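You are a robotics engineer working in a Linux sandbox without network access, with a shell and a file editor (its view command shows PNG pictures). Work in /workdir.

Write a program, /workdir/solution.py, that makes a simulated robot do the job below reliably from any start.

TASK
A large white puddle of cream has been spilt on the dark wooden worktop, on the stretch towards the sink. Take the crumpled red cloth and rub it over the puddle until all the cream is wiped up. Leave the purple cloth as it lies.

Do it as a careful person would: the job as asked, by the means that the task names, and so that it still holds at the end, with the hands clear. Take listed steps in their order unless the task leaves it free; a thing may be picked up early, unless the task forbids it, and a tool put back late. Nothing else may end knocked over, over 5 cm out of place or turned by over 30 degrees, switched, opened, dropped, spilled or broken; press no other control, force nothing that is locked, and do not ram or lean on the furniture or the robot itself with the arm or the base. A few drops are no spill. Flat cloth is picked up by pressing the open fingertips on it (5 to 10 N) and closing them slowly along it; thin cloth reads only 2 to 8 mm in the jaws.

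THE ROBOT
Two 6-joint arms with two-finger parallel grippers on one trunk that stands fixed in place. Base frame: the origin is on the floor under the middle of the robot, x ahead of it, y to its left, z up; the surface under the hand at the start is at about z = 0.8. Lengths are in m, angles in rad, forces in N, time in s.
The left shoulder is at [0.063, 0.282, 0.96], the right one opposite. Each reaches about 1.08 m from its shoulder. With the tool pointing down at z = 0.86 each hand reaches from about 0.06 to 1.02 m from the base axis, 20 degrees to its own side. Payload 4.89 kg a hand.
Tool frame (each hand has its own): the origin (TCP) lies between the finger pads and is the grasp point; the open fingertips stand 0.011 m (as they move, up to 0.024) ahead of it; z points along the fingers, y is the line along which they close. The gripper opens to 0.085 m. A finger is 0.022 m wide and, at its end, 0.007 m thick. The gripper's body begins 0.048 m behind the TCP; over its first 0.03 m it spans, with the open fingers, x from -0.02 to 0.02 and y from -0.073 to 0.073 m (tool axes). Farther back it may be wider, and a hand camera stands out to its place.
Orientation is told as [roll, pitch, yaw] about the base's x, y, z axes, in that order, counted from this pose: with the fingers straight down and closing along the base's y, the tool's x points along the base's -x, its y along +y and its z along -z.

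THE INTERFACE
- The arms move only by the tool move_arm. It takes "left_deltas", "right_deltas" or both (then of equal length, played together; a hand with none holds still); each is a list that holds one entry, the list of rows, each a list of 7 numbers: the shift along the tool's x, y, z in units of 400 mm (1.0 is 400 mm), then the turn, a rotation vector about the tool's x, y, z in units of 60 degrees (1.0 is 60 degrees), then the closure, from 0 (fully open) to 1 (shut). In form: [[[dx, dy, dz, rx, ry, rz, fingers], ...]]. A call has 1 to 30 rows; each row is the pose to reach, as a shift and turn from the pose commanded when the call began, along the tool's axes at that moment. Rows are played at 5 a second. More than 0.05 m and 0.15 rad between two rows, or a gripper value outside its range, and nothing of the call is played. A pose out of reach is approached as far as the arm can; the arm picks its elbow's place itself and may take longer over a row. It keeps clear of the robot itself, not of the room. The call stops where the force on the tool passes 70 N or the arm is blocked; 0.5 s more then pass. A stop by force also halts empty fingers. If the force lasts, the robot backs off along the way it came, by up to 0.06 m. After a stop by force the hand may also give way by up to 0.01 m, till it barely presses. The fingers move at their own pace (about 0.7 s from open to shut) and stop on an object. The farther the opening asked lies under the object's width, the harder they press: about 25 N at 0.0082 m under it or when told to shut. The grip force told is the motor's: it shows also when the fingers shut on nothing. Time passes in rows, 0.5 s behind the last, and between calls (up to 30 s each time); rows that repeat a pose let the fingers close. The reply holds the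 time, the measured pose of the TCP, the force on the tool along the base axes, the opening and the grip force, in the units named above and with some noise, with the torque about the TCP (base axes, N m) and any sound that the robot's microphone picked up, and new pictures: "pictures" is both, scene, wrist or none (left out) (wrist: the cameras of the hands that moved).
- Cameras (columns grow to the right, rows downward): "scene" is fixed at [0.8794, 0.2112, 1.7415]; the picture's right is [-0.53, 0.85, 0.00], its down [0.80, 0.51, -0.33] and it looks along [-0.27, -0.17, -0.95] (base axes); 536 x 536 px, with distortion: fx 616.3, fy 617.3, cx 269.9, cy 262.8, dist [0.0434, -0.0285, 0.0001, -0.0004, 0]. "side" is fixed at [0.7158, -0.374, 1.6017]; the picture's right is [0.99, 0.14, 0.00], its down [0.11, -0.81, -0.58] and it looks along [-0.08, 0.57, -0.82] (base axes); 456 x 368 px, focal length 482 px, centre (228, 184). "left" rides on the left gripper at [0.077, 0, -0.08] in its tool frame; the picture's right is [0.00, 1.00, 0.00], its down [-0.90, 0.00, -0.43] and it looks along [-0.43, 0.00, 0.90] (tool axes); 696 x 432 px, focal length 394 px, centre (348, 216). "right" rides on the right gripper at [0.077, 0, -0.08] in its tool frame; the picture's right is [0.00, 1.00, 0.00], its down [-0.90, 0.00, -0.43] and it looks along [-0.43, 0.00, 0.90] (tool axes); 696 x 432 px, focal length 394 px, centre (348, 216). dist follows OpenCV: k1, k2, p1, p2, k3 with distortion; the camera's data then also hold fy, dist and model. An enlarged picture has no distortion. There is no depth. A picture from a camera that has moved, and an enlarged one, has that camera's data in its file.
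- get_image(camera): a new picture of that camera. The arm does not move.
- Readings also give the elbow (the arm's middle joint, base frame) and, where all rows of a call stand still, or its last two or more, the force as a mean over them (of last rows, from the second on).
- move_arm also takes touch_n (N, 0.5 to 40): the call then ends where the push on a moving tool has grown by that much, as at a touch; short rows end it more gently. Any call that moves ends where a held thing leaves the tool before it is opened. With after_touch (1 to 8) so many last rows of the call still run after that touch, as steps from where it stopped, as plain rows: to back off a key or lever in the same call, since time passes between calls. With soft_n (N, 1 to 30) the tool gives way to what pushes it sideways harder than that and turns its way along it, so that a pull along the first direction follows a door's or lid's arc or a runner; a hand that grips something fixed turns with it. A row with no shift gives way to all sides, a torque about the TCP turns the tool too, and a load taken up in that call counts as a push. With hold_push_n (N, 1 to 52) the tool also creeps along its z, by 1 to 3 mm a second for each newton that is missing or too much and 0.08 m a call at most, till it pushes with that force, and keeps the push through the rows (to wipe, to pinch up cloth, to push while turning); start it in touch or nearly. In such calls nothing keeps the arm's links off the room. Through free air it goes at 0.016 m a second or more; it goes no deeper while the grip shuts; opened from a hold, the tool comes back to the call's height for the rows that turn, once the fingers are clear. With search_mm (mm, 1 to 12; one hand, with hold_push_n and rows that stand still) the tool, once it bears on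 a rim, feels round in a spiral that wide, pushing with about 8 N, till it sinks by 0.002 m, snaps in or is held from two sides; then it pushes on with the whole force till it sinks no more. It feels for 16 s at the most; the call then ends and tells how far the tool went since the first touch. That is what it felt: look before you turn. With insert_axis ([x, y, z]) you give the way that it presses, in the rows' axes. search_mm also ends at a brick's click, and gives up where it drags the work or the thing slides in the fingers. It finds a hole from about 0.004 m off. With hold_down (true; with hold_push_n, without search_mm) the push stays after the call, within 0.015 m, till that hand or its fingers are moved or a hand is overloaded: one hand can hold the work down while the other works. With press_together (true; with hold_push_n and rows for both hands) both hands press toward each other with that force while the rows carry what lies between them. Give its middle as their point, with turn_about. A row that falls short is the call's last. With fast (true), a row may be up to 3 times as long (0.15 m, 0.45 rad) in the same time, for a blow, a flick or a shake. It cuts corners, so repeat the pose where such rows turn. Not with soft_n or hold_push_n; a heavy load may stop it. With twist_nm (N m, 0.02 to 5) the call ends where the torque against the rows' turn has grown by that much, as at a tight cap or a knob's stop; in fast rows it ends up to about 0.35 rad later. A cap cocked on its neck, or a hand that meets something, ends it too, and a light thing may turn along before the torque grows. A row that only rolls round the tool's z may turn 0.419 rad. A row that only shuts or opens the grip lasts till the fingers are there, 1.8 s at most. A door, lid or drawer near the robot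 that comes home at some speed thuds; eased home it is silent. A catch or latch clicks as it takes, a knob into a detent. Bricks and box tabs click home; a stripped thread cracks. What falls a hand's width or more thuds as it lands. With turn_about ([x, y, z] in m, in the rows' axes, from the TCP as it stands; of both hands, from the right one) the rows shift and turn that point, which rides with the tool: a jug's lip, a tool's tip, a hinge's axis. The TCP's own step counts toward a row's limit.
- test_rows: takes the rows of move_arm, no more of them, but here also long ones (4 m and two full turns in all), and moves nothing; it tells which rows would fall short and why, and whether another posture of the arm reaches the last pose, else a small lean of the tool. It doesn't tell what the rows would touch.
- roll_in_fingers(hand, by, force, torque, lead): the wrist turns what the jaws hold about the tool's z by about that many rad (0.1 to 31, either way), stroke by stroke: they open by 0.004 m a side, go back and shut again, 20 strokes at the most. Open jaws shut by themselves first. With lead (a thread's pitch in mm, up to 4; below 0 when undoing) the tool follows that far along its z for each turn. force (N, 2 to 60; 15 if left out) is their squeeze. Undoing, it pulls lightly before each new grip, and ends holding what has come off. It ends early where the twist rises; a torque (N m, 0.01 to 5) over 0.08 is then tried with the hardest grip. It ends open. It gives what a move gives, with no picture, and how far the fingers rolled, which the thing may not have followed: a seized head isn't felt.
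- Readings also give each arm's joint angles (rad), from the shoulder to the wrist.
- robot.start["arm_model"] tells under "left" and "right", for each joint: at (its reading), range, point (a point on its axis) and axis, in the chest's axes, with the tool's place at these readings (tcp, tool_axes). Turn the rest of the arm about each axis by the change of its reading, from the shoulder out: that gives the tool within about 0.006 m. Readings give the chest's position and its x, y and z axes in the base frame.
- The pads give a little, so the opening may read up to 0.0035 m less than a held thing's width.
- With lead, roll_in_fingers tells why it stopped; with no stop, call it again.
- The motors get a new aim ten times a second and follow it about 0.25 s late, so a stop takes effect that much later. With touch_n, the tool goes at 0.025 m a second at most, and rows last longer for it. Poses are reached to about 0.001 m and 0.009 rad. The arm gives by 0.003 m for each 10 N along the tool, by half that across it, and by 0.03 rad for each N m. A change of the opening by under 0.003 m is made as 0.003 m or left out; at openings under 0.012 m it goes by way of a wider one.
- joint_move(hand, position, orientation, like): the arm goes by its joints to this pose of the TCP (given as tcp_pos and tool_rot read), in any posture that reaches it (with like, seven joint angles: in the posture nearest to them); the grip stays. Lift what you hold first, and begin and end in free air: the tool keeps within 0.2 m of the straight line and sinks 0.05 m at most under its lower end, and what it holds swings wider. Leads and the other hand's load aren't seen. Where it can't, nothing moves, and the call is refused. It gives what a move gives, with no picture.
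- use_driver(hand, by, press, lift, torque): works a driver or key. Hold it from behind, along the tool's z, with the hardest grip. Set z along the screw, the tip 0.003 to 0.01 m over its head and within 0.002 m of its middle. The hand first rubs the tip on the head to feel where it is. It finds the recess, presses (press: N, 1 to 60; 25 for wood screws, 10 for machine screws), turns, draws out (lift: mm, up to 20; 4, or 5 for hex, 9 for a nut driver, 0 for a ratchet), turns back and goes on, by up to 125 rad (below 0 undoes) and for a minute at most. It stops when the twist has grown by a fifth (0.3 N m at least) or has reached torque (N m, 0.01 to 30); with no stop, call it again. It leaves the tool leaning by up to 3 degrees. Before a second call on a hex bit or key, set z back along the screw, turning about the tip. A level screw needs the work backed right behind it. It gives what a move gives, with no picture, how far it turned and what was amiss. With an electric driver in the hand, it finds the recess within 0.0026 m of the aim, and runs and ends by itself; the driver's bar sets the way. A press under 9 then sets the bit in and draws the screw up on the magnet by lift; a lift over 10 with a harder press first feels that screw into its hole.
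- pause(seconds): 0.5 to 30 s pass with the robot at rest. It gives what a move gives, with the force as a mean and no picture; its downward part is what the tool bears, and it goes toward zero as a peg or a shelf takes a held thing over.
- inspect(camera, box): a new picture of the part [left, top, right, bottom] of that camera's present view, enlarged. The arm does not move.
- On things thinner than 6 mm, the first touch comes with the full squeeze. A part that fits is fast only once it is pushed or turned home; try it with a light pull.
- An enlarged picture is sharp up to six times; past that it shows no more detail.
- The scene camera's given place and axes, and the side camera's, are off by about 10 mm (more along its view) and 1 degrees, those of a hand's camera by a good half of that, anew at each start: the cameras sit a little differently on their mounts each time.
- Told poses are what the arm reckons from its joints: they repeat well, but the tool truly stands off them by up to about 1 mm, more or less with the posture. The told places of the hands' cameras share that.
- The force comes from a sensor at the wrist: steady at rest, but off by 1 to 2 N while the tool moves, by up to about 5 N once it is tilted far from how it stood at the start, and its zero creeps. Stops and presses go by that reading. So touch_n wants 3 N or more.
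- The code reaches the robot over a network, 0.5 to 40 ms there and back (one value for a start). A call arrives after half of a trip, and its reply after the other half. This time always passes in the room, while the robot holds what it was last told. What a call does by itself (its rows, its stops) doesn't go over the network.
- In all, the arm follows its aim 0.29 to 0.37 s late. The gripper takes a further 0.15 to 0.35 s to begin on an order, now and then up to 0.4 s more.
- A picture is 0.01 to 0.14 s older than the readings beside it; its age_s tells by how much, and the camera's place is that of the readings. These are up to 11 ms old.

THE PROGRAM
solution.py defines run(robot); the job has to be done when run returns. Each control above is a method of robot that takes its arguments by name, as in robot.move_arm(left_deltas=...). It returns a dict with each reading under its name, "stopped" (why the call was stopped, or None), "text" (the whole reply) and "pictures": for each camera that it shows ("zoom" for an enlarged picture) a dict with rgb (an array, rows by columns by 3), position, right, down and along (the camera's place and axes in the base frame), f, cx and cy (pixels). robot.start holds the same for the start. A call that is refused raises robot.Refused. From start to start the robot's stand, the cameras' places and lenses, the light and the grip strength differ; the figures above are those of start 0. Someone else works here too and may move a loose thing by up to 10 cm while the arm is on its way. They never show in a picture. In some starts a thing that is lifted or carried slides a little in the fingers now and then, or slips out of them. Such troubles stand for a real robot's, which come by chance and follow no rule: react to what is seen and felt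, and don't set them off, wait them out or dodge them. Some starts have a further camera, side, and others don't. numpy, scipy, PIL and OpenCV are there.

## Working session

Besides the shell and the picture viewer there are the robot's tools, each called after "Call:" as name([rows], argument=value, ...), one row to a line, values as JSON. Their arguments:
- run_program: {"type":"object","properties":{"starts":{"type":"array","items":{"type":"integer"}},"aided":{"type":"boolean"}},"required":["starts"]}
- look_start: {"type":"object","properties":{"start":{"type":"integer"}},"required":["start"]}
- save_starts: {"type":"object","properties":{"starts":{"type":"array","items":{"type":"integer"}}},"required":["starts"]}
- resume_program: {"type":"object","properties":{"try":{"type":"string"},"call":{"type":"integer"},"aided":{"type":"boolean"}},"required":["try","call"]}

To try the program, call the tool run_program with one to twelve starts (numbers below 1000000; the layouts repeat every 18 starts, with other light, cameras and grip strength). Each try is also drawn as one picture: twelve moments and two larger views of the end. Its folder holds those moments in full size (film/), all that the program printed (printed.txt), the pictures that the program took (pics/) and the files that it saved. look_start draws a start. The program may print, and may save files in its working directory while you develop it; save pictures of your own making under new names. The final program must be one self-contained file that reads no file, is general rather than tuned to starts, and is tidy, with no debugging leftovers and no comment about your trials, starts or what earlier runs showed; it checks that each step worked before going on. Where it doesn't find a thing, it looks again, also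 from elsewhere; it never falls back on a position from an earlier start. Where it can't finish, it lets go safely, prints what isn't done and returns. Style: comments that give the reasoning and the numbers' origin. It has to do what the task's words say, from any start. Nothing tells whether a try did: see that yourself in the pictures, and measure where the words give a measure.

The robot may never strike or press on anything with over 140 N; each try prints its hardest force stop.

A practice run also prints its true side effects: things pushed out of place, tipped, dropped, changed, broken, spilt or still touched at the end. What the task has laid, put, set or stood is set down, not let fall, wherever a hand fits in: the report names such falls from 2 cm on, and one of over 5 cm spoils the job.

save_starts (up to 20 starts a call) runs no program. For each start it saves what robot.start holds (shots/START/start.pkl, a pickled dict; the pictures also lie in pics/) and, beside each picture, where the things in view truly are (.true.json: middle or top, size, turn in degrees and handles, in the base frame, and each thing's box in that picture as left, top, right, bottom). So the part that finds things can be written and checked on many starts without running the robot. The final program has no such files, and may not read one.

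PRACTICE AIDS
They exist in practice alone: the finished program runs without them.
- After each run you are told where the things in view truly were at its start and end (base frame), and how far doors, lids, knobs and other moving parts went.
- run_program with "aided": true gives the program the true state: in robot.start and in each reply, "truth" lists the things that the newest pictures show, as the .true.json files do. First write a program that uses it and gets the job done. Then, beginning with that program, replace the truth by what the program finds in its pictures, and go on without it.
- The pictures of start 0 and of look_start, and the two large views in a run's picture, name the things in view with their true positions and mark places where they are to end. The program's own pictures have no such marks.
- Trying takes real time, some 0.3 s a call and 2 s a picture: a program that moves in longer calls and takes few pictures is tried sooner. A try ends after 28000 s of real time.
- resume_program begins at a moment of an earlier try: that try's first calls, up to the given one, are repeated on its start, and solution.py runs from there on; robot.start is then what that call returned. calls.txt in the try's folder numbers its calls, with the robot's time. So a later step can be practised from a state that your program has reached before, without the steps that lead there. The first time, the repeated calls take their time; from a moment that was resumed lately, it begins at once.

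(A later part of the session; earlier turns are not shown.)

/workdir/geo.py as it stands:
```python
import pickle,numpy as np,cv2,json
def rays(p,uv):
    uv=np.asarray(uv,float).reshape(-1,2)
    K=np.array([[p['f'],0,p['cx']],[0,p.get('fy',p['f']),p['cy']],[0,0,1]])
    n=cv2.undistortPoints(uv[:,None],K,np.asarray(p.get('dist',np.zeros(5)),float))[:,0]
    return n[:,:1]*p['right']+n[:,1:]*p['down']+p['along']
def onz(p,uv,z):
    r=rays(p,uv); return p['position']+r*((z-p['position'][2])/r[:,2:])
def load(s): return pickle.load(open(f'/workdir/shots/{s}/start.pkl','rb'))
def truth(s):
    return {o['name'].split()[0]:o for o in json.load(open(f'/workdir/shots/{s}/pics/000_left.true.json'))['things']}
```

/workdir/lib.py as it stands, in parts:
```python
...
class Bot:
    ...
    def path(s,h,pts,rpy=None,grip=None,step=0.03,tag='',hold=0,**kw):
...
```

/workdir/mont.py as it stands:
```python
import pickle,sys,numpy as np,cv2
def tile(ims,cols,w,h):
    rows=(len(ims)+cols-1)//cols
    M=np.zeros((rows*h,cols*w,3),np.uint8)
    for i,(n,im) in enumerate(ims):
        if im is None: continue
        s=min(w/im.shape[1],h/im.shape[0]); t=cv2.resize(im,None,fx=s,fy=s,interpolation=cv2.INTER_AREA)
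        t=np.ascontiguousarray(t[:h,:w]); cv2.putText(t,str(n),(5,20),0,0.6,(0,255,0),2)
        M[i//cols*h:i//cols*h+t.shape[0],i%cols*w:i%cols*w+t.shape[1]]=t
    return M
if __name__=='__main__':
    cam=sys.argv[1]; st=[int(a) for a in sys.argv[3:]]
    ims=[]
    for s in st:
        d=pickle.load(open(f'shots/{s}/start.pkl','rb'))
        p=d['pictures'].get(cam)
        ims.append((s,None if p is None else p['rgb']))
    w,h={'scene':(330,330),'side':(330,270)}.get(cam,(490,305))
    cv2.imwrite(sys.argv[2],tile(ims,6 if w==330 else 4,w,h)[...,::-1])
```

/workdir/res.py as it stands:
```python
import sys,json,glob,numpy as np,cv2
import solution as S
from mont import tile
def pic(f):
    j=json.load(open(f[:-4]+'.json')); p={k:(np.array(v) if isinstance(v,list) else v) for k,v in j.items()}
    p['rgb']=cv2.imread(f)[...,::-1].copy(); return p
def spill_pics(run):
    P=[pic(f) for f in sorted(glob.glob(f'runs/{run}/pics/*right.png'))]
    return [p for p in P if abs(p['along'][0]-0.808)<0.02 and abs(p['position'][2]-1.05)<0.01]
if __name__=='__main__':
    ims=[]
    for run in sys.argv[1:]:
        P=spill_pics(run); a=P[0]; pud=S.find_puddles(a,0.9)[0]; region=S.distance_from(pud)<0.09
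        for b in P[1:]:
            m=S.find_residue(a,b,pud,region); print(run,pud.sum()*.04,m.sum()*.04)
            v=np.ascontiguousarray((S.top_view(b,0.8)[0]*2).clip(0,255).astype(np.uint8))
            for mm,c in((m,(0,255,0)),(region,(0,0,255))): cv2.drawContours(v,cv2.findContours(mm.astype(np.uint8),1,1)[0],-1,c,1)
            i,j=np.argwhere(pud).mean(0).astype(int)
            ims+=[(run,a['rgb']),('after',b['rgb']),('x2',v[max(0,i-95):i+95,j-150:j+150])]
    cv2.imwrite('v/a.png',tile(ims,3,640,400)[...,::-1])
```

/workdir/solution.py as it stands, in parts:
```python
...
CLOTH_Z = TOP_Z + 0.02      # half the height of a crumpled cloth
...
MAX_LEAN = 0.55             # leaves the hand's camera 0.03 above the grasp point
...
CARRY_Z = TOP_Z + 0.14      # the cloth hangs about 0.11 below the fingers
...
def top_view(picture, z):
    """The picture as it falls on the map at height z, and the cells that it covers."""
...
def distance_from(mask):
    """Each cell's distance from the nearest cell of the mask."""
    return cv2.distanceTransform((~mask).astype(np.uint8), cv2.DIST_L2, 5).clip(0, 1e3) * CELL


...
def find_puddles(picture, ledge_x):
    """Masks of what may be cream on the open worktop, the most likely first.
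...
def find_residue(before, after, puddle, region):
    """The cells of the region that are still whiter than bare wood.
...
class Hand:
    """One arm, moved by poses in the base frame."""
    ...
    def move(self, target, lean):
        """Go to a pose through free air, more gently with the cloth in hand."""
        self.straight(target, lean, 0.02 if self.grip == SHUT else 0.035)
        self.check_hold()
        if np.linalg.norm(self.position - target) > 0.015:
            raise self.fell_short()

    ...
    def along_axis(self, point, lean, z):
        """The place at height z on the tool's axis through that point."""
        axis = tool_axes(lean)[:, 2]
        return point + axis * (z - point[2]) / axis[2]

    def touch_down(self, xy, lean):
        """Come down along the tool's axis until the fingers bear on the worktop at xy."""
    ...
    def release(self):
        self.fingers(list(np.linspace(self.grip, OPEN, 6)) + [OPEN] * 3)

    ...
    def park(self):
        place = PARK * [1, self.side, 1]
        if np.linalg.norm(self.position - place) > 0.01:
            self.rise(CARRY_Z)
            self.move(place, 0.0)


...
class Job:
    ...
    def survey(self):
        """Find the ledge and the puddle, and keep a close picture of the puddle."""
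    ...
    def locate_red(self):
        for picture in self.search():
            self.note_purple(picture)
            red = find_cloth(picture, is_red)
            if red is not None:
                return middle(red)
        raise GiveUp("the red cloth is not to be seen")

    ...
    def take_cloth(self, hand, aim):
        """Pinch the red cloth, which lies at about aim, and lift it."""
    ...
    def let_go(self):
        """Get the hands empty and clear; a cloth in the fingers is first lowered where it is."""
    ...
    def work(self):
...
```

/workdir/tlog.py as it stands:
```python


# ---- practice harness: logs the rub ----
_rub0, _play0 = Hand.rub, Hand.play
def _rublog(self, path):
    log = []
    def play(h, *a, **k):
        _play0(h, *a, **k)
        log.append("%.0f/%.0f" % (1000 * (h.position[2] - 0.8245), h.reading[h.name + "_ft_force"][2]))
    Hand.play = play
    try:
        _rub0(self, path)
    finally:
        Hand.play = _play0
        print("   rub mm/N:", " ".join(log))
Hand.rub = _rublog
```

View /workdir/v/b.png

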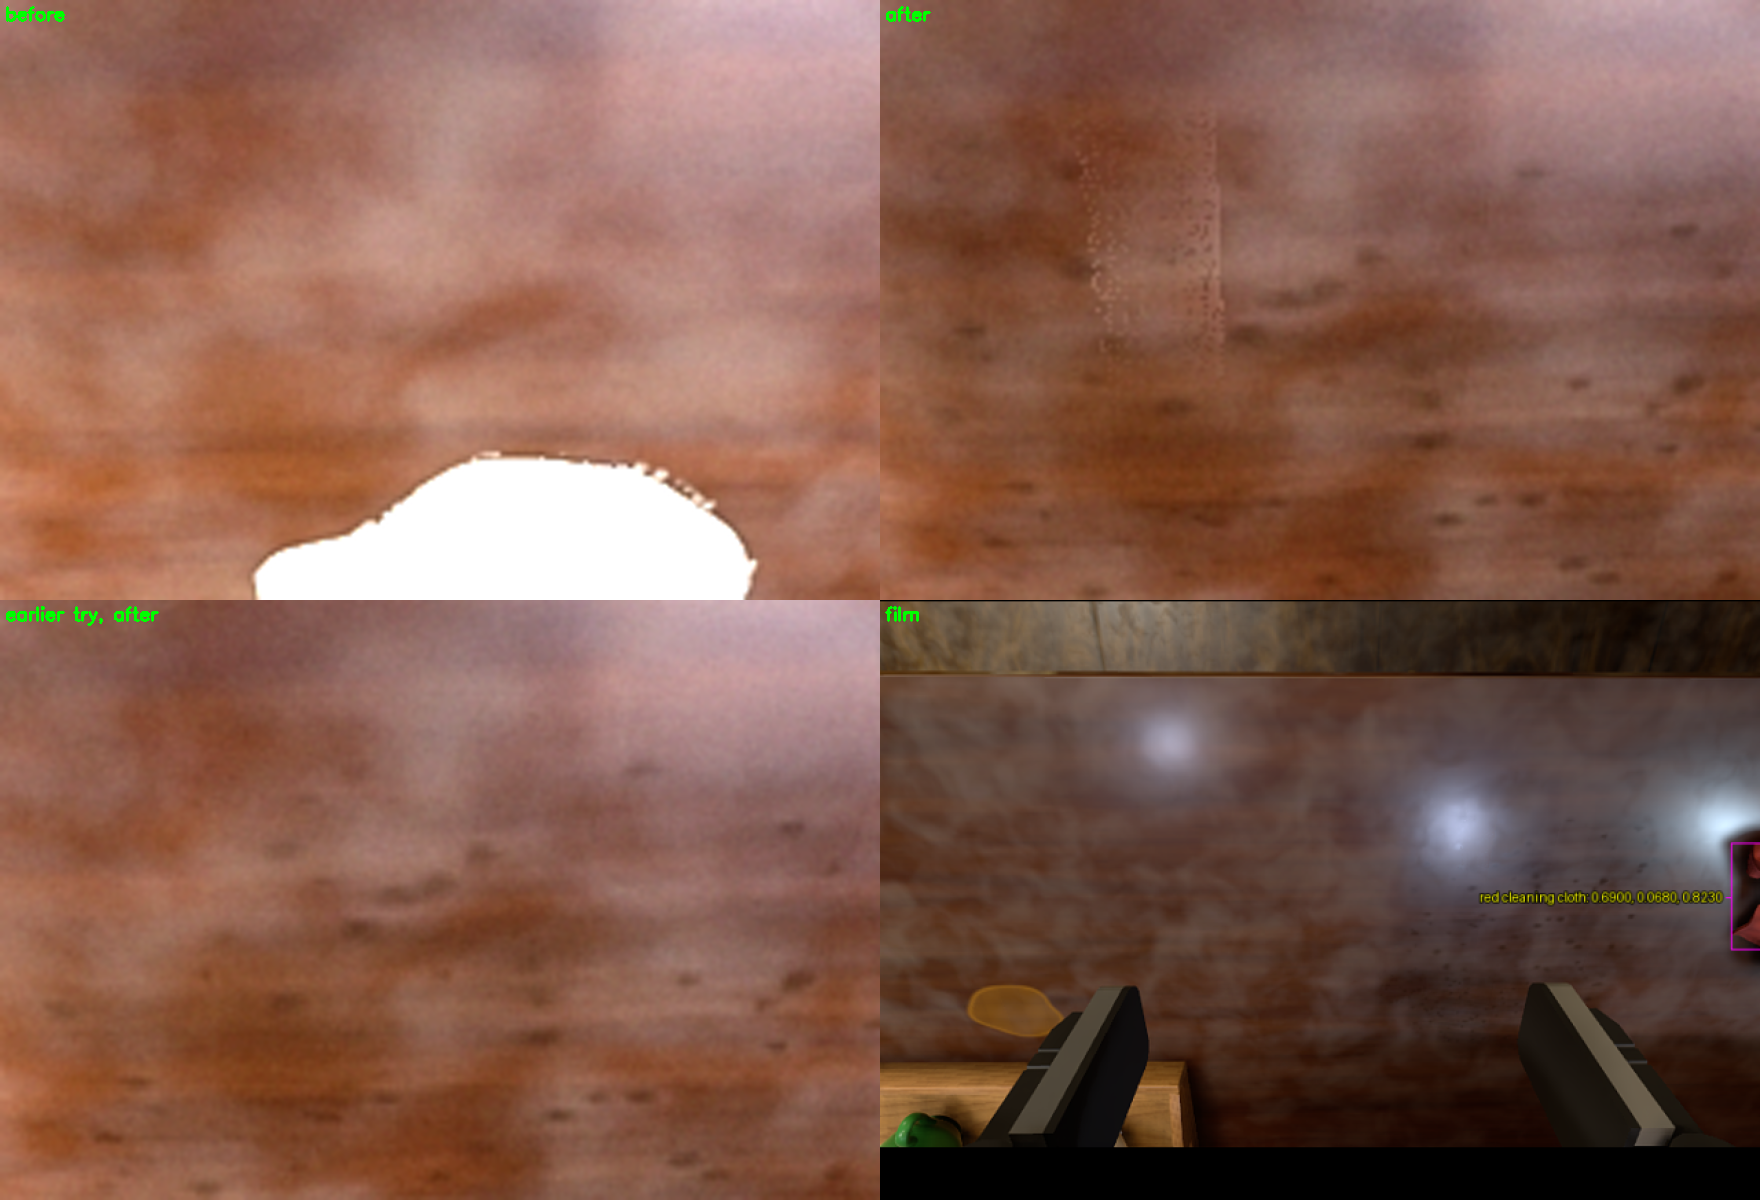

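```bash
cd /workdir && cat > t5.py <<'EOF'


# ---- practice harness: cloth shoved under the bar, hidden from the fixed cameras, short first wipe ----
def run(robot):
    first = Job(robot)
    first.survey()
    hand = first.helper
    place = first.locate_red()
    first.take_cloth(hand, place)
    goal = np.array([first.ledge_x + 0.025, place[1] - 0.02]); lean = MAX_LEAN
    hand.move(hand.along_axis(np.array([*goal, CLOTH_Z]), lean, CARRY_Z), lean)
    hand.touch_down(goal, lean); hand.release(); hand.park()
    print("[harness] ledge", first.ledge_x, "cloth", [t["centre"] for t in robot.get_image(camera="left").get("truth", []) if "red" in t["name"]])

    job = Job(robot); job.hands = first.hands
    locate, search, rub = job.locate_red, job.search, Hand.rub
    def blind():
        job.locate_red = locate
        def skipping():
            for k, p in enumerate(search()):
                if p["position"][2] < 1.4 and k > 3: yield p
        job.search = skipping
        try: return locate()
        finally: job.search = search
    job.locate_red = blind
    def short(self, path):
        Hand.rub = rub
        rub(self, path[:12])
    Hand.rub = short
    try:
        job.work(); print("Done")
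    except (GiveUp, robot.Refused) as reason:
        job.let_go(); print("Not done", reason)
EOF
cat sol_v3.py tlog.py t5.py > solution.py; python3 -c "import solution"
```

```text
(no output)
```

Call:
run_program(starts=[100,102,108], aided=true)

```text
start 100: the program ran to its end; ended at 227 s after 129 calls; force stops 0; side effects: none; picture: runs/019_start100/film.png
truly, at the start (base frame, m): red cleaning cloth middle [0.794, 0.159, 0.814], its own corners [[0.896, 0.186, 0.802], [0.815, 0.097, 0.805], [0.805, 0.096, 0.802], [0.891, 0.176, 0.802]], 29% lying open; purple cleaning cloth middle [0.693, 0.335, 0.815], its own corners [[0.78, 0.419, 0.81], [0.775, 0.267, 0.811], [0.773, 0.258, 0.802], [0.78, 0.418, 0.802]], 28% lying open
truly, at the end (base frame, m): red cleaning cloth middle [0.65, 0.008, 0.826], its own corners [[0.65, 0.012, 0.801], [0.614, 0.023, 0.811], [0.641, 0.007, 0.829], [0.68, 0.01, 0.802]], 13% lying open; purple cleaning cloth middle [0.693, 0.335, 0.815], its own corners [[0.78, 0.419, 0.81], [0.779, 0.247, 0.802], [0.776, 0.24, 0.802], [0.78, 0.418, 0.802]], 28% lying open
The left hand holds the cloth, 10 mm thick.
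[harness] ledge 0.8480000000000003 cloth [[0.87, 0.126, 0.819]]
The left hand holds the cloth, 15 mm thick.
The right hand holds the cloth, 19 mm thick.
   rub mm/N: 14/7 13/7 12/8
Cream left to be seen: 93.4 cm2.
The right hand holds the cloth, 25 mm thick.
   rub mm/N: 8/8 8/5 7/6 7/7 7/8 7/9 7/7 7/8 7/8 6/8 6/9 6/8 7/7 7/6 7/9 7/6 6/8 7/8 6/9 6/8
Cream left to be seen: 0.0 cm2.
Done

start 102: the program ran to its end; ended at 231 s after 135 calls; force stops 0; side effects: none; picture: runs/019_start102/film.png
truly, at the start (base frame, m): red cleaning cloth middle [0.844, 0.209, 0.814], its own corners [[0.946, 0.236, 0.802], [0.865, 0.147, 0.805], [0.855, 0.146, 0.802], [0.941, 0.226, 0.802]], 29% lying open; purple cleaning cloth middle [0.743, 0.385, 0.815], its own corners [[0.83, 0.469, 0.81], [0.825, 0.317, 0.811], [0.824, 0.308, 0.802], [0.83, 0.468, 0.802]], 28% lying open
truly, at the end (base frame, m): red cleaning cloth middle [0.694, 0.052, 0.827], its own corners [[0.731, 0.052, 0.802], [0.683, 0.04, 0.805], [0.677, 0.047, 0.81], [0.761, 0.048, 0.802]], 12% lying open; purple cleaning cloth middle [0.743, 0.385, 0.815], its own corners [[0.83, 0.469, 0.81], [0.828, 0.298, 0.802], [0.826, 0.291, 0.802], [0.83, 0.468, 0.802]], 28% lying open
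The left hand holds the cloth, 13 mm thick.
[harness] ledge 0.8900000000000003 cloth [[0.905, 0.188, 0.818]]
The left hand holds the cloth, 13 mm thick.
The right hand holds the cloth, 21 mm thick.
   rub mm/N: 13/8 13/5 12/7
Cream left to be seen: 106.9 cm2.
The right hand holds the cloth, 22 mm thick.
   rub mm/N: 5/6 5/4 5/3 6/2 5/2 5/3 6/2 5/2 5/2 5/3 5/2 5/2 5/3 5/2 5/2 5/2 5/3 6/0 5/3 5/3 5/2 5/2
Cream left to be seen: 0.0 cm2.
Done

start 108: the program ran to its end; ended at 246 s after 135 calls; force stops 0; side effects: none; picture: runs/019_start108/film.png
truly, at the start (base frame, m): red cleaning cloth middle [0.844, 0.259, 0.814], its own corners [[0.946, 0.286, 0.802], [0.865, 0.197, 0.805], [0.855, 0.196, 0.802], [0.941, 0.276, 0.802]], 29% lying open; purple cleaning cloth middle [0.743, 0.435, 0.815], its own corners [[0.83, 0.519, 0.81], [0.825, 0.367, 0.811], [0.824, 0.358, 0.802], [0.83, 0.518, 0.802]], 28% lying open
truly, at the end (base frame, m): red cleaning cloth middle [0.696, 0.123, 0.824], its own corners [[0.753, 0.152, 0.802], [0.68, 0.086, 0.802], [0.666, 0.125, 0.802], [0.718, 0.112, 0.802]], 15% lying open; purple cleaning cloth middle [0.743, 0.435, 0.815], its own corners [[0.83, 0.519, 0.81], [0.829, 0.349, 0.802], [0.827, 0.342, 0.802], [0.83, 0.518, 0.802]], 28% lying open
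The left hand holds the cloth, 12 mm thick.
[harness] ledge 0.8960000000000004 cloth [[0.924, 0.27, 0.822]]
The left hand holds the cloth, 17 mm thick.
The right hand holds the cloth, 28 mm thick.
   rub mm/N: 4/7 4/4 5/4
Cream left to be seen: 131.7 cm2.
The right hand holds the cloth, 25 mm thick.
   rub mm/N: 3/7 4/2 4/2 5/1 5/0 4/2 5/-0 4/1 5/0 5/0 4/1 5/1 5/-0 4/0 4/0 5/1 5/-0 4/0 5/0 4/2 5/-1 3/2 5/-1 4/1 5/0 5/0
Cream left to be seen: 0.0 cm2.
Done
```

```bash
cd /workdir && cp sol_v3.py solution.py; python3 - <<'EOF'
import numpy as np,cv2
import solution as S
from res import spill_pics
from mont import tile
ims=[]
for run in ['019_start100','019_start102','019_start108']:
    P=spill_pics(run)[1:]; a=P[0]; pud=S.find_puddles(a,0.9)[0]; region=S.distance_from(pud)<0.09
    ims.append((run,a['rgb']))
    for b in P[1:]:
        m=S.find_residue(a,b,pud,region)
        v=np.ascontiguousarray((S.top_view(b,0.8)[0]*1.6).clip(0,255).astype(np.uint8))
        for mm,c in((m,(0,255,0)),(region,(0,0,255))): cv2.drawContours(v,cv2.findContours(mm.astype(np.uint8),1,1)[0],-1,c,1)
        i,j=np.argwhere(pud).mean(0).astype(int)
        ims.append(('%.0f cm2'%(m.sum()*.04),v[max(0,i-95):i+95,j-150:j+150]))
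cv2.imwrite('v/a.png',tile(ims,3,640,400)[...,::-1])
EOF
```

```text
(no output)
```

View /workdir/v/a.png

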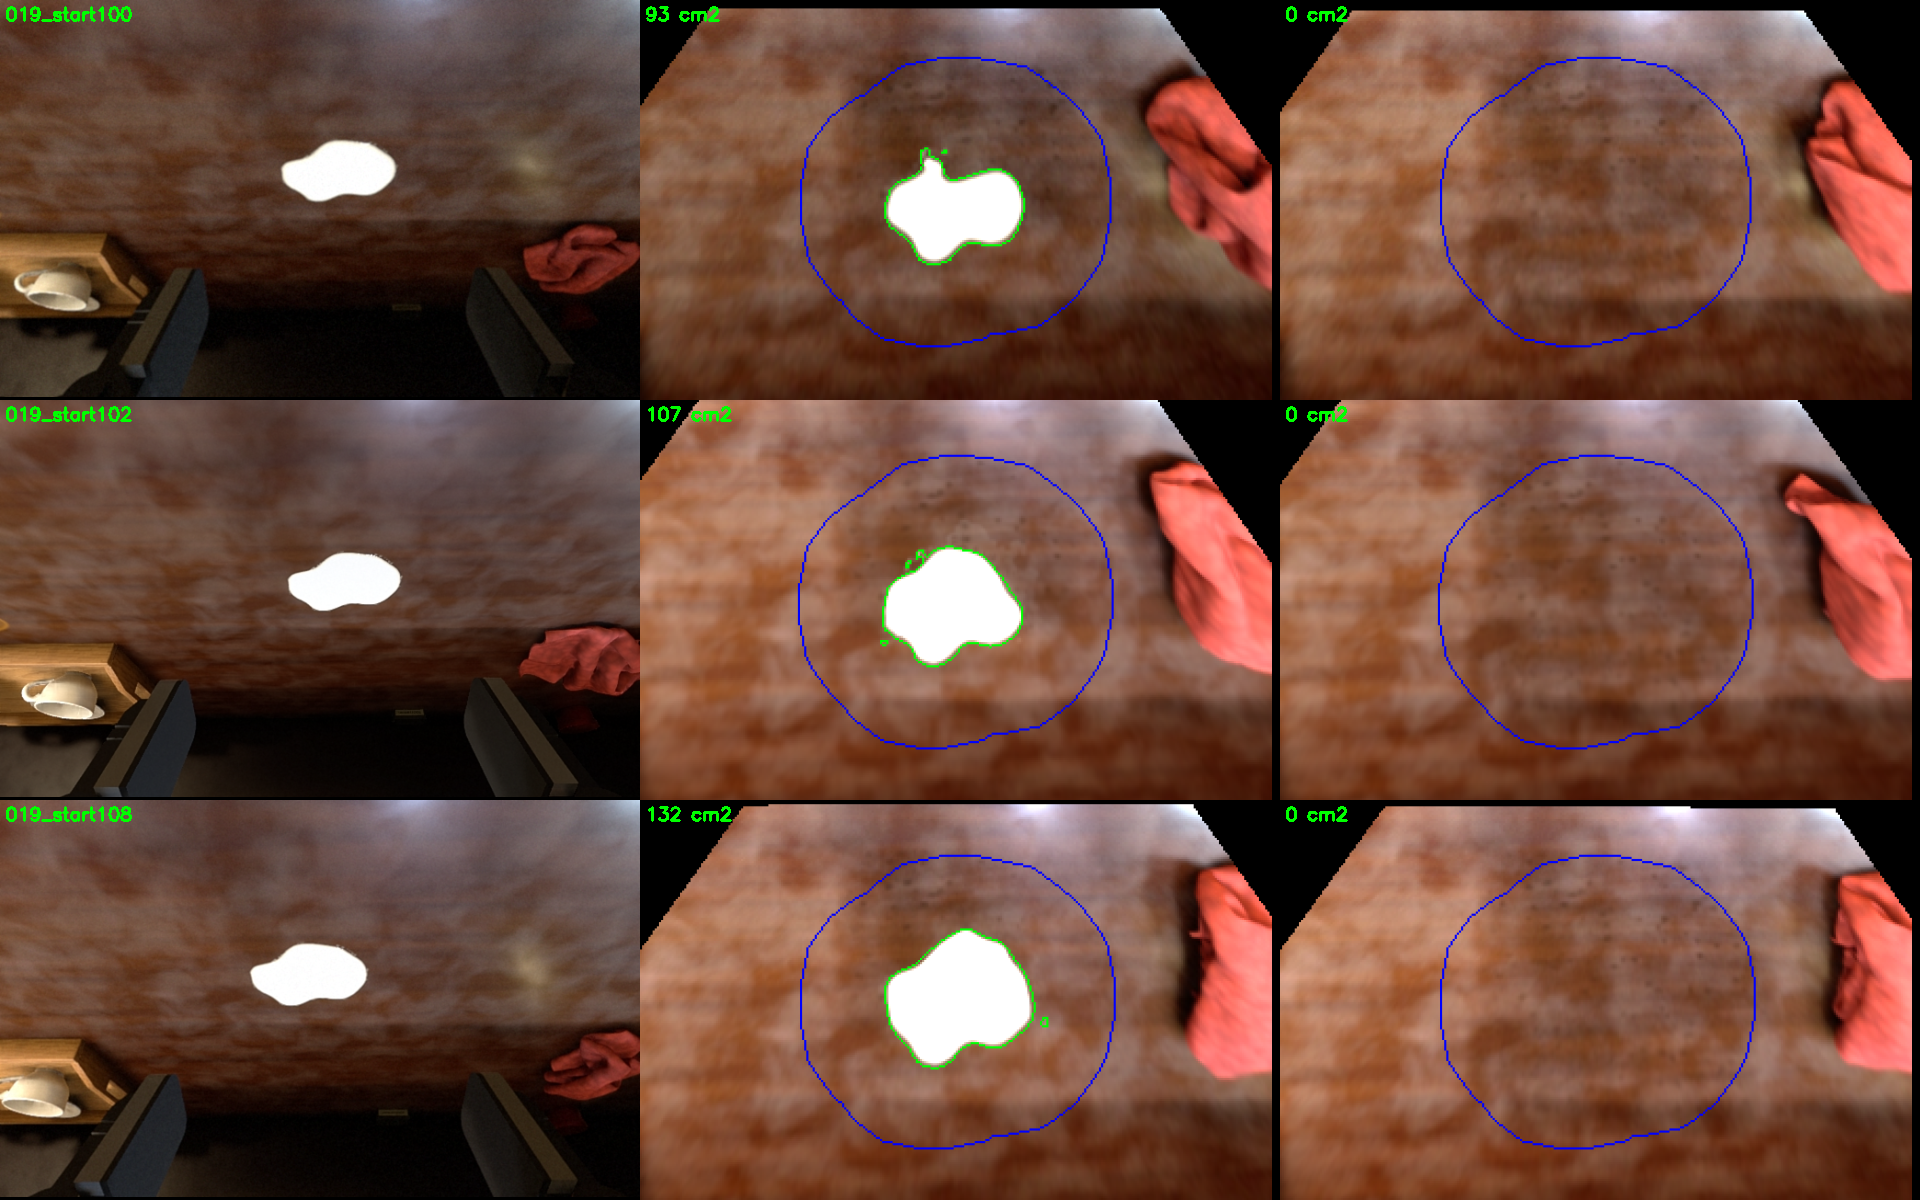

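Call:
save_starts(starts=[2000,2001,2002,2003,2004,2005,2006,2007,2008,2009,2010,2011,2012,2013,2014,2015,2016,2017,2018,2019])

```text
shots/2000: start.pkl, pics/000_scene.true.json, pics/000_right.true.json, pics/000_left.true.json, pics/000_side.true.json
shots/2001: start.pkl, pics/000_scene.true.json, pics/000_right.true.json, pics/000_left.true.json, pics/000_side.true.json
shots/2002: start.pkl, pics/000_scene.true.json, pics/000_right.true.json, pics/000_left.true.json, pics/000_side.true.json
shots/2003: start.pkl, pics/000_scene.true.json, pics/000_right.true.json, pics/000_left.true.json, pics/000_side.true.json
shots/2004: start.pkl, pics/000_scene.true.json, pics/000_right.true.json, pics/000_left.true.json, pics/000_side.true.json
shots/2005: start.pkl, pics/000_scene.true.json, pics/000_right.true.json, pics/000_left.true.json, pics/000_side.true.json
shots/2006: start.pkl, pics/000_scene.true.json, pics/000_right.true.json, pics/000_left.true.json, pics/000_side.true.json
shots/2007: start.pkl, pics/000_scene.true.json, pics/000_right.true.json, pics/000_left.true.json, pics/000_side.true.json
shots/2008: start.pkl, pics/000_scene.true.json, pics/000_right.true.json, pics/000_left.true.json, pics/000_side.true.json
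shots/2009: start.pkl, pics/000_scene.true.json, pics/000_right.true.json, pics/000_left.true.json, pics/000_side.true.json
shots/2010: start.pkl, pics/000_scene.true.json, pics/000_right.true.json, pics/000_left.true.json, pics/000_side.true.json
shots/2011: start.pkl, pics/000_scene.true.json, pics/000_right.true.json, pics/000_left.true.json, pics/000_side.true.json
shots/2012: start.pkl, pics/000_scene.true.json, pics/000_right.true.json, pics/000_left.true.json, pics/000_side.true.json
shots/2013: start.pkl, pics/000_scene.true.json, pics/000_right.true.json, pics/000_left.true.json, pics/000_side.true.json
shots/2014: start.pkl, pics/000_scene.true.json, pics/000_right.true.json, pics/000_left.true.json, pics/000_side.true.json
shots/2015: start.pkl, pics/000_scene.true.json, pics/000_right.true.json, pics/000_left.true.json, pics/000_side.true.json
shots/2016: start.pkl, pics/000_scene.true.json, pics/000_right.true.json, pics/000_left.true.json, pics/000_side.true.json
shots/2017: start.pkl, pics/000_scene.true.json, pics/000_right.true.json, pics/000_left.true.json, pics/000_side.true.json
shots/2018: start.pkl, pics/000_scene.true.json, pics/000_right.true.json, pics/000_left.true.json, pics/000_side.true.json
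shots/2019: start.pkl, pics/000_scene.true.json, pics/000_right.true.json, pics/000_left.true.json, pics/000_side.true.json
```

Call:
save_starts(starts=[51020,51021,51022,51023,51024,51025,51026,51027,51028,51029,51030,51031,51032,51033,51034,51035,51036,51037,51038,51039])

```text
shots/51020: start.pkl, pics/000_scene.true.json, pics/000_right.true.json, pics/000_left.true.json, pics/000_side.true.json
shots/51021: start.pkl, pics/000_scene.true.json, pics/000_right.true.json, pics/000_left.true.json, pics/000_side.true.json
shots/51022: start.pkl, pics/000_scene.true.json, pics/000_right.true.json, pics/000_left.true.json, pics/000_side.true.json
shots/51023: start.pkl, pics/000_scene.true.json, pics/000_right.true.json, pics/000_left.true.json, pics/000_side.true.json
shots/51024: start.pkl, pics/000_scene.true.json, pics/000_right.true.json, pics/000_left.true.json, pics/000_side.true.json
shots/51025: start.pkl, pics/000_scene.true.json, pics/000_right.true.json, pics/000_left.true.json, pics/000_side.true.json
shots/51026: start.pkl, pics/000_scene.true.json, pics/000_right.true.json, pics/000_left.true.json, pics/000_side.true.json
shots/51027: start.pkl, pics/000_scene.true.json, pics/000_right.true.json, pics/000_left.true.json, pics/000_side.true.json
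shots/51028: start.pkl, pics/000_scene.true.json, pics/000_right.true.json, pics/000_left.true.json, pics/000_side.true.json
shots/51029: start.pkl, pics/000_scene.true.json, pics/000_right.true.json, pics/000_left.true.json, pics/000_side.true.json
shots/51030: start.pkl, pics/000_scene.true.json, pics/000_right.true.json, pics/000_left.true.json, pics/000_side.true.json
shots/51031: start.pkl, pics/000_scene.true.json, pics/000_right.true.json, pics/000_left.true.json, pics/000_side.true.json
shots/51032: start.pkl, pics/000_scene.true.json, pics/000_right.true.json, pics/000_left.true.json, pics/000_side.true.json
shots/51033: start.pkl, pics/000_scene.true.json, pics/000_right.true.json, pics/000_left.true.json, pics/000_side.true.json
shots/51034: start.pkl, pics/000_scene.true.json, pics/000_right.true.json, pics/000_left.true.json, pics/000_side.true.json
shots/51035: start.pkl, pics/000_scene.true.json, pics/000_right.true.json, pics/000_left.true.json, pics/000_side.true.json
shots/51036: start.pkl, pics/000_scene.true.json, pics/000_right.true.json, pics/000_left.true.json, pics/000_side.true.json
shots/51037: start.pkl, pics/000_scene.true.json, pics/000_right.true.json, pics/000_left.true.json, pics/000_side.true.json
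shots/51038: start.pkl, pics/000_scene.true.json, pics/000_right.true.json, pics/000_left.true.json, pics/000_side.true.json
shots/51039: start.pkl, pics/000_scene.true.json, pics/000_right.true.json, pics/000_left.true.json, pics/000_side.true.json
```

Call:
save_starts(starts=[730040,730041,730042,730043,730044,730045,730046,730047,730048,730049,730050,730051,730052,730053,730054,730055,730056,730057,730058,730059])

```text
shots/730040: start.pkl, pics/000_scene.true.json, pics/000_right.true.json, pics/000_left.true.json, pics/000_side.true.json
shots/730041: start.pkl, pics/000_scene.true.json, pics/000_right.true.json, pics/000_left.true.json, pics/000_side.true.json
shots/730042: start.pkl, pics/000_scene.true.json, pics/000_right.true.json, pics/000_left.true.json, pics/000_side.true.json
shots/730043: start.pkl, pics/000_scene.true.json, pics/000_right.true.json, pics/000_left.true.json, pics/000_side.true.json
shots/730044: start.pkl, pics/000_scene.true.json, pics/000_right.true.json, pics/000_left.true.json, pics/000_side.true.json
shots/730045: start.pkl, pics/000_scene.true.json, pics/000_right.true.json, pics/000_left.true.json, pics/000_side.true.json
shots/730046: start.pkl, pics/000_scene.true.json, pics/000_right.true.json, pics/000_left.true.json, pics/000_side.true.json
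shots/730047: start.pkl, pics/000_scene.true.json, pics/000_right.true.json, pics/000_left.true.json, pics/000_side.true.json
shots/730048: start.pkl, pics/000_scene.true.json, pics/000_right.true.json, pics/000_left.true.json, pics/000_side.true.json
shots/730049: start.pkl, pics/000_scene.true.json, pics/000_right.true.json, pics/000_left.true.json, pics/000_side.true.json
shots/730050: start.pkl, pics/000_scene.true.json, pics/000_right.true.json, pics/000_left.true.json, pics/000_side.true.json
shots/730051: start.pkl, pics/000_scene.true.json, pics/000_right.true.json, pics/000_left.true.json, pics/000_side.true.json
shots/730052: start.pkl, pics/000_scene.true.json, pics/000_right.true.json, pics/000_left.true.json, pics/000_side.true.json
shots/730053: start.pkl, pics/000_scene.true.json, pics/000_right.true.json, pics/000_left.true.json, pics/000_side.true.json
shots/730054: start.pkl, pics/000_scene.true.json, pics/000_right.true.json, pics/000_left.true.json, pics/000_side.true.json
shots/730055: start.pkl, pics/000_scene.true.json, pics/000_right.true.json, pics/000_left.true.json, pics/000_side.true.json
shots/730056: start.pkl, pics/000_scene.true.json, pics/000_right.true.json, pics/000_left.true.json, pics/000_side.true.json
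shots/730057: start.pkl, pics/000_scene.true.json, pics/000_right.true.json, pics/000_left.true.json, pics/000_side.true.json
shots/730058: start.pkl, pics/000_scene.true.json, pics/000_right.true.json, pics/000_left.true.json, pics/000_side.true.json
shots/730059: start.pkl, pics/000_scene.true.json, pics/000_right.true.json, pics/000_left.true.json, pics/000_side.true.json
```

```bash
cd /workdir && cat tperc.py && python3 tperc.py $(seq 2000 2019) $(seq 51020 51039) $(seq 730040 730059) | cut -c1-220
```

```text
import sys,time,importlib,numpy as np
import solution as S
from geo import load,truth
for s in [int(a) for a in sys.argv[1:]]:
    d=load(s); T=truth(s); rc=np.array(T['red']['centre'][:2]); pc=np.array(T['purple']['centre'][:2]); pud=rc+[-0.106,-0.39]
    lx=S.find_ledge(d['pictures']['scene']); o=f"{s} ledge {lx-(rc[0]+0.058):+.3f}"
    if 'side' in d['pictures']:
        l2=S.find_ledge(d['pictures']['side']); o+=f" ({'None' if l2 is None else round(l2-(rc[0]+0.058),3)})"
    for cam,p in d['pictures'].items():
        r=S.find_cloth(p,S.is_red); pu=S.find_cloth(p,S.is_purple); P=S.find_puddles(p,lx)
        f=lambda m,c:'-' if m is None else f"{np.linalg.norm(S.middle(m)-c)*100:.0f}/{m.sum()*0.04:.0f}"
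        o+=f" | {cam[:2]} R {f(r,rc)} P {f(pu,pc)} C {','.join(f(m,pud) for m in P)}"
        if cam=='left' and r is not None: o+=f" pick {np.round(S.pick_point(r,pu,lx)-rc,3)}"
    print(o)
2000 ledge -0.002 (-0.002) | sc R 1/240 P 1/283 C 1/83 | ri R 8/62 P - C 0/88 | le R 1/279 P 1/320 C  pick [-0.008  0.001] | si R 3/228 P 4/382 C 2/85
2001 ledge -0.004 (-0.002) | sc R 2/240 P 2/216 C 1/76 | ri R 6/124 P - C 0/84 | le R 2/261 P 3/240 C 66/178,3/52 pick [-0.026  0.003] | si R 2/244 P 2/208 C 2/75
2002 ledge +0.006 (-0.008) | sc R 1/244 P 0/264 C 2/84 | ri R 7/90 P - C 1/91 | le R 1/238 P 2/297 C  pick [-0.004  0.013] | si R 4/160 P 2/359 C 1/83
2003 ledge +0.004 (0.002) | sc R 2/244 P 2/302 C 2/86 | ri R 2/197 P - C 1/89 | le R 2/242 P 1/262 C 2/50 pick [-0.02  -0.007] | si R 1/233 P 3/245 C 1/83
2004 ledge +0.010 (0.006) | sc R 0/262 P 1/290 C 1/84 | ri R - P - C 1/83 | le R 2/280 P 3/260 C 2/66 pick [-0.026  0.009] | si R 2/245 P 3/259 C 3/89
2005 ledge +0.006 (0.004) | sc R 2/237 P 1/242 C 2/85 | ri R - P - C 0/89 | le R 3/242 P 3/249 C  pick [-0.028 -0.009] | si R 1/233 P 1/276 C 1/83
2006 ledge -0.004 (0.008) | sc R 2/245 P 2/317 C 1/87 | ri R 6/119 P - C 1/87 | le R 5/216 P 7/138 C 5/19 pick [-0.048 -0.007] | si R 1/223 P 1/366 C 1/86
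2007 ledge -0.006 (0.01) | sc R 2/213 P 2/253 C 1/83,49/17 | ri R 4/182 P - C 0/84 | le R 1/263 P 1/305 C  pick [-0.018  0.007] | si R 0/245 P 1/318 C 1/84,35/38,87/35
2008 ledge -0.016 (0.006) | sc R 3/234 P 2/288 C 2/84 | ri R 9/69 P - C 1/86 | le R 1/285 P 2/296 C 62/125,4/28 pick [-0.02   0.003] | si R 3/155 P 1/343 C 1/76
2009 ledge -0.004 (0.0) | sc R 2/251 P 1/314 C 2/86,69/20 | ri R 6/143 P - C 1/82 | le R 1/251 P 1/313 C  pick [-0.022  0.003] | si R 3/195 P 2/323 C 0/76
2010 ledge -0.002 (0.004) | sc R 2/225 P 2/244 C 2/77 | ri R - P - C 1/79 | le R 1/283 P 1/314 C 71/137,3/49 pick [-0.012  0.007] | si R 1/251 P 3/237 C 1/76
2011 ledge +0.008 (-0.002) | sc R 2/181 P 2/289 C 2/82,55/29 | ri R - P - C 0/90 | le R 1/278 P 1/309 C  pick [-0.016 -0.001] | si R 3/198 P 0/353 C 0/83
2012 ledge +0.002 (0.004) | sc R 2/220 P 2/271 C 1/84 | ri R 12/33 P - C 0/84 | le R 1/278 P 2/282 C  pick [-0.016 -0.001] | si R 2/172 P 2/241 C 1/86
2013 ledge +0.006 (0.002) | sc R 2/254 P 1/260 C 1/81 | ri R - P - C 0/85 | le R 3/252 P 2/225 C 2/32 pick [-0.024 -0.011] | si R 1/237 P 0/345 C 1/72,29/17
2014 ledge -0.016 (0.012) | sc R 3/231 P 3/299 C 2/85 | ri R 12/40 P - C 1/80 | le R 1/296 P 3/245 C 2/37 pick [-0.016 -0.003] | si R 1/247 P 3/238 C 2/80
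2015 ledge -0.002 (-0.004) | sc R 1/222 P 1/271 C 0/83 | ri R 10/65 P - C 1/82 | le R 1/279 P 1/309 C 64/90 pick [-0.006  0.005] | si R 4/160 P 1/340 C 0/87
2016 ledge +0.024 (0.0) | sc R 1/231 P 2/283 C 3/82 | ri R - P - C 0/84 | le R 2/206 P 1/296 C  pick [0.    0.021] | si R 2/207 P 1/333 C 1/74,31/15
2017 ledge +0.003 (-0.006) | sc R 2/243 P 2/305 C 2/88 | ri R 4/166 P - C 1/89 | le R 1/273 P 1/302 C  pick [-0.014  0.007] | si R 3/212 P 1/343 C 1/66
2018 ledge -0.014 (0.014) | sc R 2/234 P 1/291 C 2/80 | ri R 9/85 P - C 1/81 | le R 0/294 P 1/334 C  pick [-0.006  0.003] | si R 2/256 P 2/348 C 2/51
2019 ledge +0.004 (0.0) | sc R 1/229 P 2/281 C 1/81 | ri R 8/78 P - C 0/89 | le R 3/225 P 1/285 C 64/125 pick [-0.026 -0.009] | si R 1/234 P 0/345 C 0/85,29/21
51020 ledge +0.008 (0.016) | sc R 0/245 P 0/288 C 1/78,34/51,40/39 | ri R - P - C 1/87 | le R 1/281 P 1/299 C  pick [-0.016  0.009] | si R 2/159 P 2/284 C 
51021 ledge -0.006 (0.012) | sc R 4/165 P 2/324 C 1/86,65/23 | ri R 3/179 P - C 0/86 | le R 1/271 P 1/324 C  pick [-0.006  0.003] | si R 1/234 P 2/353 C 1/84
51022 ledge +0.002 (-0.006) | sc R 2/245 P 2/311 C 3/86 | ri R - P - C 1/87 | le R 1/292 P 0/332 C  pick [-0.002 -0.007] | si R 2/218 P 3/232 C 1/79
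51023 ledge -0.010 (0.02) | sc R 4/206 P 1/258 C 3/83 | ri R - P - C 1/81 | le R 2/226 P 1/269 C 4/21 pick [-0.018 -0.009] | si R 2/260 P 2/350 C 2/66,23/46
51024 ledge +0.020 (-0.004) | sc R 1/256 P 1/281 C 2/87 | ri R - P - C 1/73 | le R 1/286 P 1/300 C  pick [-0.014  0.001] | si R 2/220 P 1/340 C 1/72
51025 ledge -0.004 (-0.012) | sc R 3/208 P 1/318 C 1/86 | ri R - P - C 0/83 | le R 1/280 P 1/308 C  pick [-0.016  0.001] | si R 2/226 P 3/238 C 2/78
51026 ledge -0.004 (-0.004) | sc R 2/247 P 2/310 C 1/82,34/34,58/21,41/20 | ri R - P - C 0/86 | le R 1/297 P 1/306 C 66/151 pick [-0.006 -0.007] | si R 5/153 P 3/272 C 3/88
51027 ledge +0.010 (0.012) | sc R 1/216 P 2/267 C 1/82 | ri R 12/23 P - C 0/83 | le R 0/294 P 1/301 C 1/78 pick [-0.004  0.005] | si R 4/246 P 4/328 C 1/36
51028 ledge +0.004 (-0.004) | sc R 1/255 P 2/326 C 0/84,38/23 | ri R - P - C 1/84 | le R 3/215 P 2/268 C  pick [-0.006  0.027] | si R 4/146 P 1/301 C 1/86
51029 ledge +0.014 (-0.006) | sc R 2/197 P 2/297 C 2/87 | ri R 12/23 P - C 0/83 | le R 1/286 P 1/280 C  pick [-0.01  -0.007] | si R 2/259 P 2/345 C 1/48
51030 ledge +0.006 (-0.008) | sc R 1/239 P 0/327 C 1/86 | ri R - P - C 1/93 | le R 1/295 P 1/326 C  pick [ 0.    -0.007] | si R 3/226 P 3/259 C 1/83
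51031 ledge -0.006 (-0.012) | sc R 2/250 P 2/257 C 1/83 | ri R 9/62 P - C 1/85 | le R 2/246 P 1/287 C  pick [-0.022  0.009] | si R 1/261 P 1/366 C 3/47
51032 ledge +0.002 (-0.008) | sc R 2/246 P 2/308 C 1/83 | ri R 8/76 P - C 1/88 | le R 2/194 P 1/298 C  pick [0.006 0.023] | si R 2/256 P 1/369 C 2/56
51033 ledge -0.002 (0.0) | sc R 2/242 P 1/321 C 1/85 | ri R - P - C 1/82 | le R 2/243 P 1/318 C  pick [-0.012  0.015] | si R 2/228 P 1/347 C 1/63
51034 ledge +0.008 (0.006) | sc R 1/265 P 1/309 C 1/80 | ri R 4/162 P - C 1/82 | le R 1/260 P 1/311 C  pick [-0.01   0.011] | si R 4/157 P 1/307 C 2/139
51035 ledge +0.010 (-0.002) | sc R 1/221 P 1/313 C 1/82,77/26 | ri R - P - C 1/88 | le R 0/263 P 0/311 C  pick [0.002 0.011] | si R 2/214 P 3/246 C 1/83
51036 ledge -0.016 (0.008) | sc R 3/244 P 3/308 C 1/85,65/39 | ri R 11/65 P - C 0/83 | le R 0/295 P 1/317 C 64/121,3/36 pick [-0.006  0.003] | si R 1/246 P 2/220 C 2/77
51037 ledge +0.016 (0.006) | sc R 2/241 P 3/281 C 3/81 | ri R 3/215 P - C 1/83 | le R 2/219 P 1/292 C  pick [-0.014  0.013] | si R 4/148 P 1/354 C 1/84
51038 ledge -0.002 (0.0) | sc R 3/215 P 2/305 C 2/82,27/24 | ri R - P - C 0/85 | le R 2/263 P 2/248 C 3/33 pick [-0.014  0.001] | si R 3/198 P 1/355 C 0/82
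51039 ledge +0.000 (0.002) | sc R 3/208 P 2/300 C 2/81,60/19 | ri R 8/105 P - C 1/75 | le R 1/262 P 1/322 C  pick [-0.008  0.009] | si R 4/168 P 2/346 C 2/83,94/20,36/16
730040 ledge +0.008 (-0.012) | sc R 0/215 P 2/262 C 2/84,27/25 | ri R 6/117 P - C 0/88 | le R 6/131 P 6/146 C 5/15 pick [-0.054 -0.019] | si R 4/200 P 2/305 C 
730041 ledge +0.004 (-0.01) | sc R 2/248 P 1/242 C 2/82 | ri R 4/130 P - C 1/86 | le R 2/224 P 3/242 C  pick [-0.022  0.009] | si R 2/199 P 2/246 C 1/76
730042 ledge -0.008 (-0.008) | sc R 2/242 P 2/286 C 1/83 | ri R - P - C 1/87 | le R 2/271 P 2/248 C 2/77 pick [-0.018  0.005] | si R 2/249 P 2/229 C 2/78
730043 ledge +0.000 (-0.012) | sc R 2/196 P 2/267 C 1/80 | ri R 12/57 P - C 1/85,26/59 | le R 0/316 P 1/336 C  pick [-0.01   0.001] | si R 5/189 P 2/368 C 2/75
730044 ledge +0.004 (-0.03) | sc R 1/248 P 1/319 C 1/82,75/26 | ri R - P - C 0/86 | le R 1/255 P 0/296 C  pick [-0.01   0.001] | si R 2/251 P 2/254 C 2/77
730045 ledge -0.010 (0.006) | sc R 2/241 P 2/252 C 1/80 | ri R 7/124 P - C 1/80 | le R 1/289 P 1/302 C  pick [-0.012  0.001] | si R 3/180 P 1/357 C 0/83
730046 ledge -0.006 (-0.016) | sc R 2/232 P 2/281 C 1/81 | ri R 9/73 P - C 1/86 | le R 1/258 P 0/332 C  pick [-0.002  0.013] | si R 2/251 P 3/230 C 1/80
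730047 ledge +0.020 (-0.002) | sc R 1/193 P 2/275 C 2/86 | ri R 11/28 P - C 0/84 | le R 1/279 P 1/299 C  pick [-0.012  0.007] | si R 2/247 P 1/354 C 2/67
730048 ledge -0.002 (0.002) | sc R 1/247 P 2/285 C 0/82,69/25 | ri R 4/120 P - C 1/88 | le R 1/286 P 1/311 C 3/33 pick [-0.012  0.001] | si R 2/228 P 1/314 C 0/80
730049 ledge -0.016 (0.004) | sc R 4/192 P 2/295 C 2/79 | ri R - P - C 1/85 | le R 1/294 P 1/308 C 3/50 pick [-0.012  0.011] | si R 3/180 P 1/294 C 1/78
730050 ledge -0.004 (0.008) | sc R 3/253 P 2/256 C 2/85 | ri R 8/86 P - C 0/86 | le R 1/309 P 1/357 C 3/21 pick [0.002 0.005] | si R 3/144 P 1/341 C 1/74
730051 ledge +0.014 (0.014) | sc R 2/251 P 1/232 C 2/87,28/31 | ri R - P - C 1/82 | le R 0/281 P 0/317 C  pick [-0.004 -0.001] | si R 3/157 P 2/339 C 2/80
730052 ledge +0.020 (0.026) | sc R 3/273 P 3/327 C 2/83,98/16 | ri R 10/65 P - C 1/84 | le R 1/281 P 0/320 C  pick [-0.01   0.001] | si R 1/291 P 3/250 C 2/86
730053 ledge -0.004 (-0.008) | sc R 2/228 P 1/308 C 2/81 | ri R - P - C 1/91 | le R 1/242 P 1/321 C  pick [0.004 0.013] | si R 1/261 P 2/223 C 1/79
730054 ledge +0.022 (0.002) | sc R 2/223 P 6/111 C 2/87 | ri R 5/145 P - C 1/93 | le R 0/280 P 1/305 C  pick [-0.006 -0.001] | si R 2/211 P 1/345 C 1/85
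730055 ledge -0.004 (-0.002) | sc R 2/239 P 2/262 C 2/77 | ri R - P - C 0/89 | le R 1/279 P 1/274 C 2/64,30/17 pick [-0.014  0.001] | si R 3/209 P 2/332 C 25/63,1/56
730056 ledge -0.008 (-0.002) | sc R 3/220 P 2/274 C 2/83 | ri R 5/147 P - C 0/85 | le R 1/274 P 1/313 C  pick [-0.008  0.003] | si R 4/143 P 0/308 C 1/101
730057 ledge -0.006 (0.006) | sc R 2/248 P 2/291 C 1/81 | ri R 11/38 P - C 1/85 | le R 2/255 P 2/257 C 2/56 pick [-0.02  -0.009] | si R 1/233 P 2/252 C 1/83
730058 ledge -0.010 (-0.002) | sc R 3/248 P 5/194 C 2/84 | ri R 9/76 P - C 0/83 | le R 0/276 P 1/323 C  pick [-0.006  0.007] | si R 2/203 P 2/248 C 1/84
730059 ledge -0.008 (-0.008) | sc R 2/229 P 1/294 C 2/80 | ri R 6/132 P - C 0/82 | le R 1/294 P 2/286 C 3/28 pick [-0.016 -0.003] | si R 4/128 P 2/243 C 2/72
```

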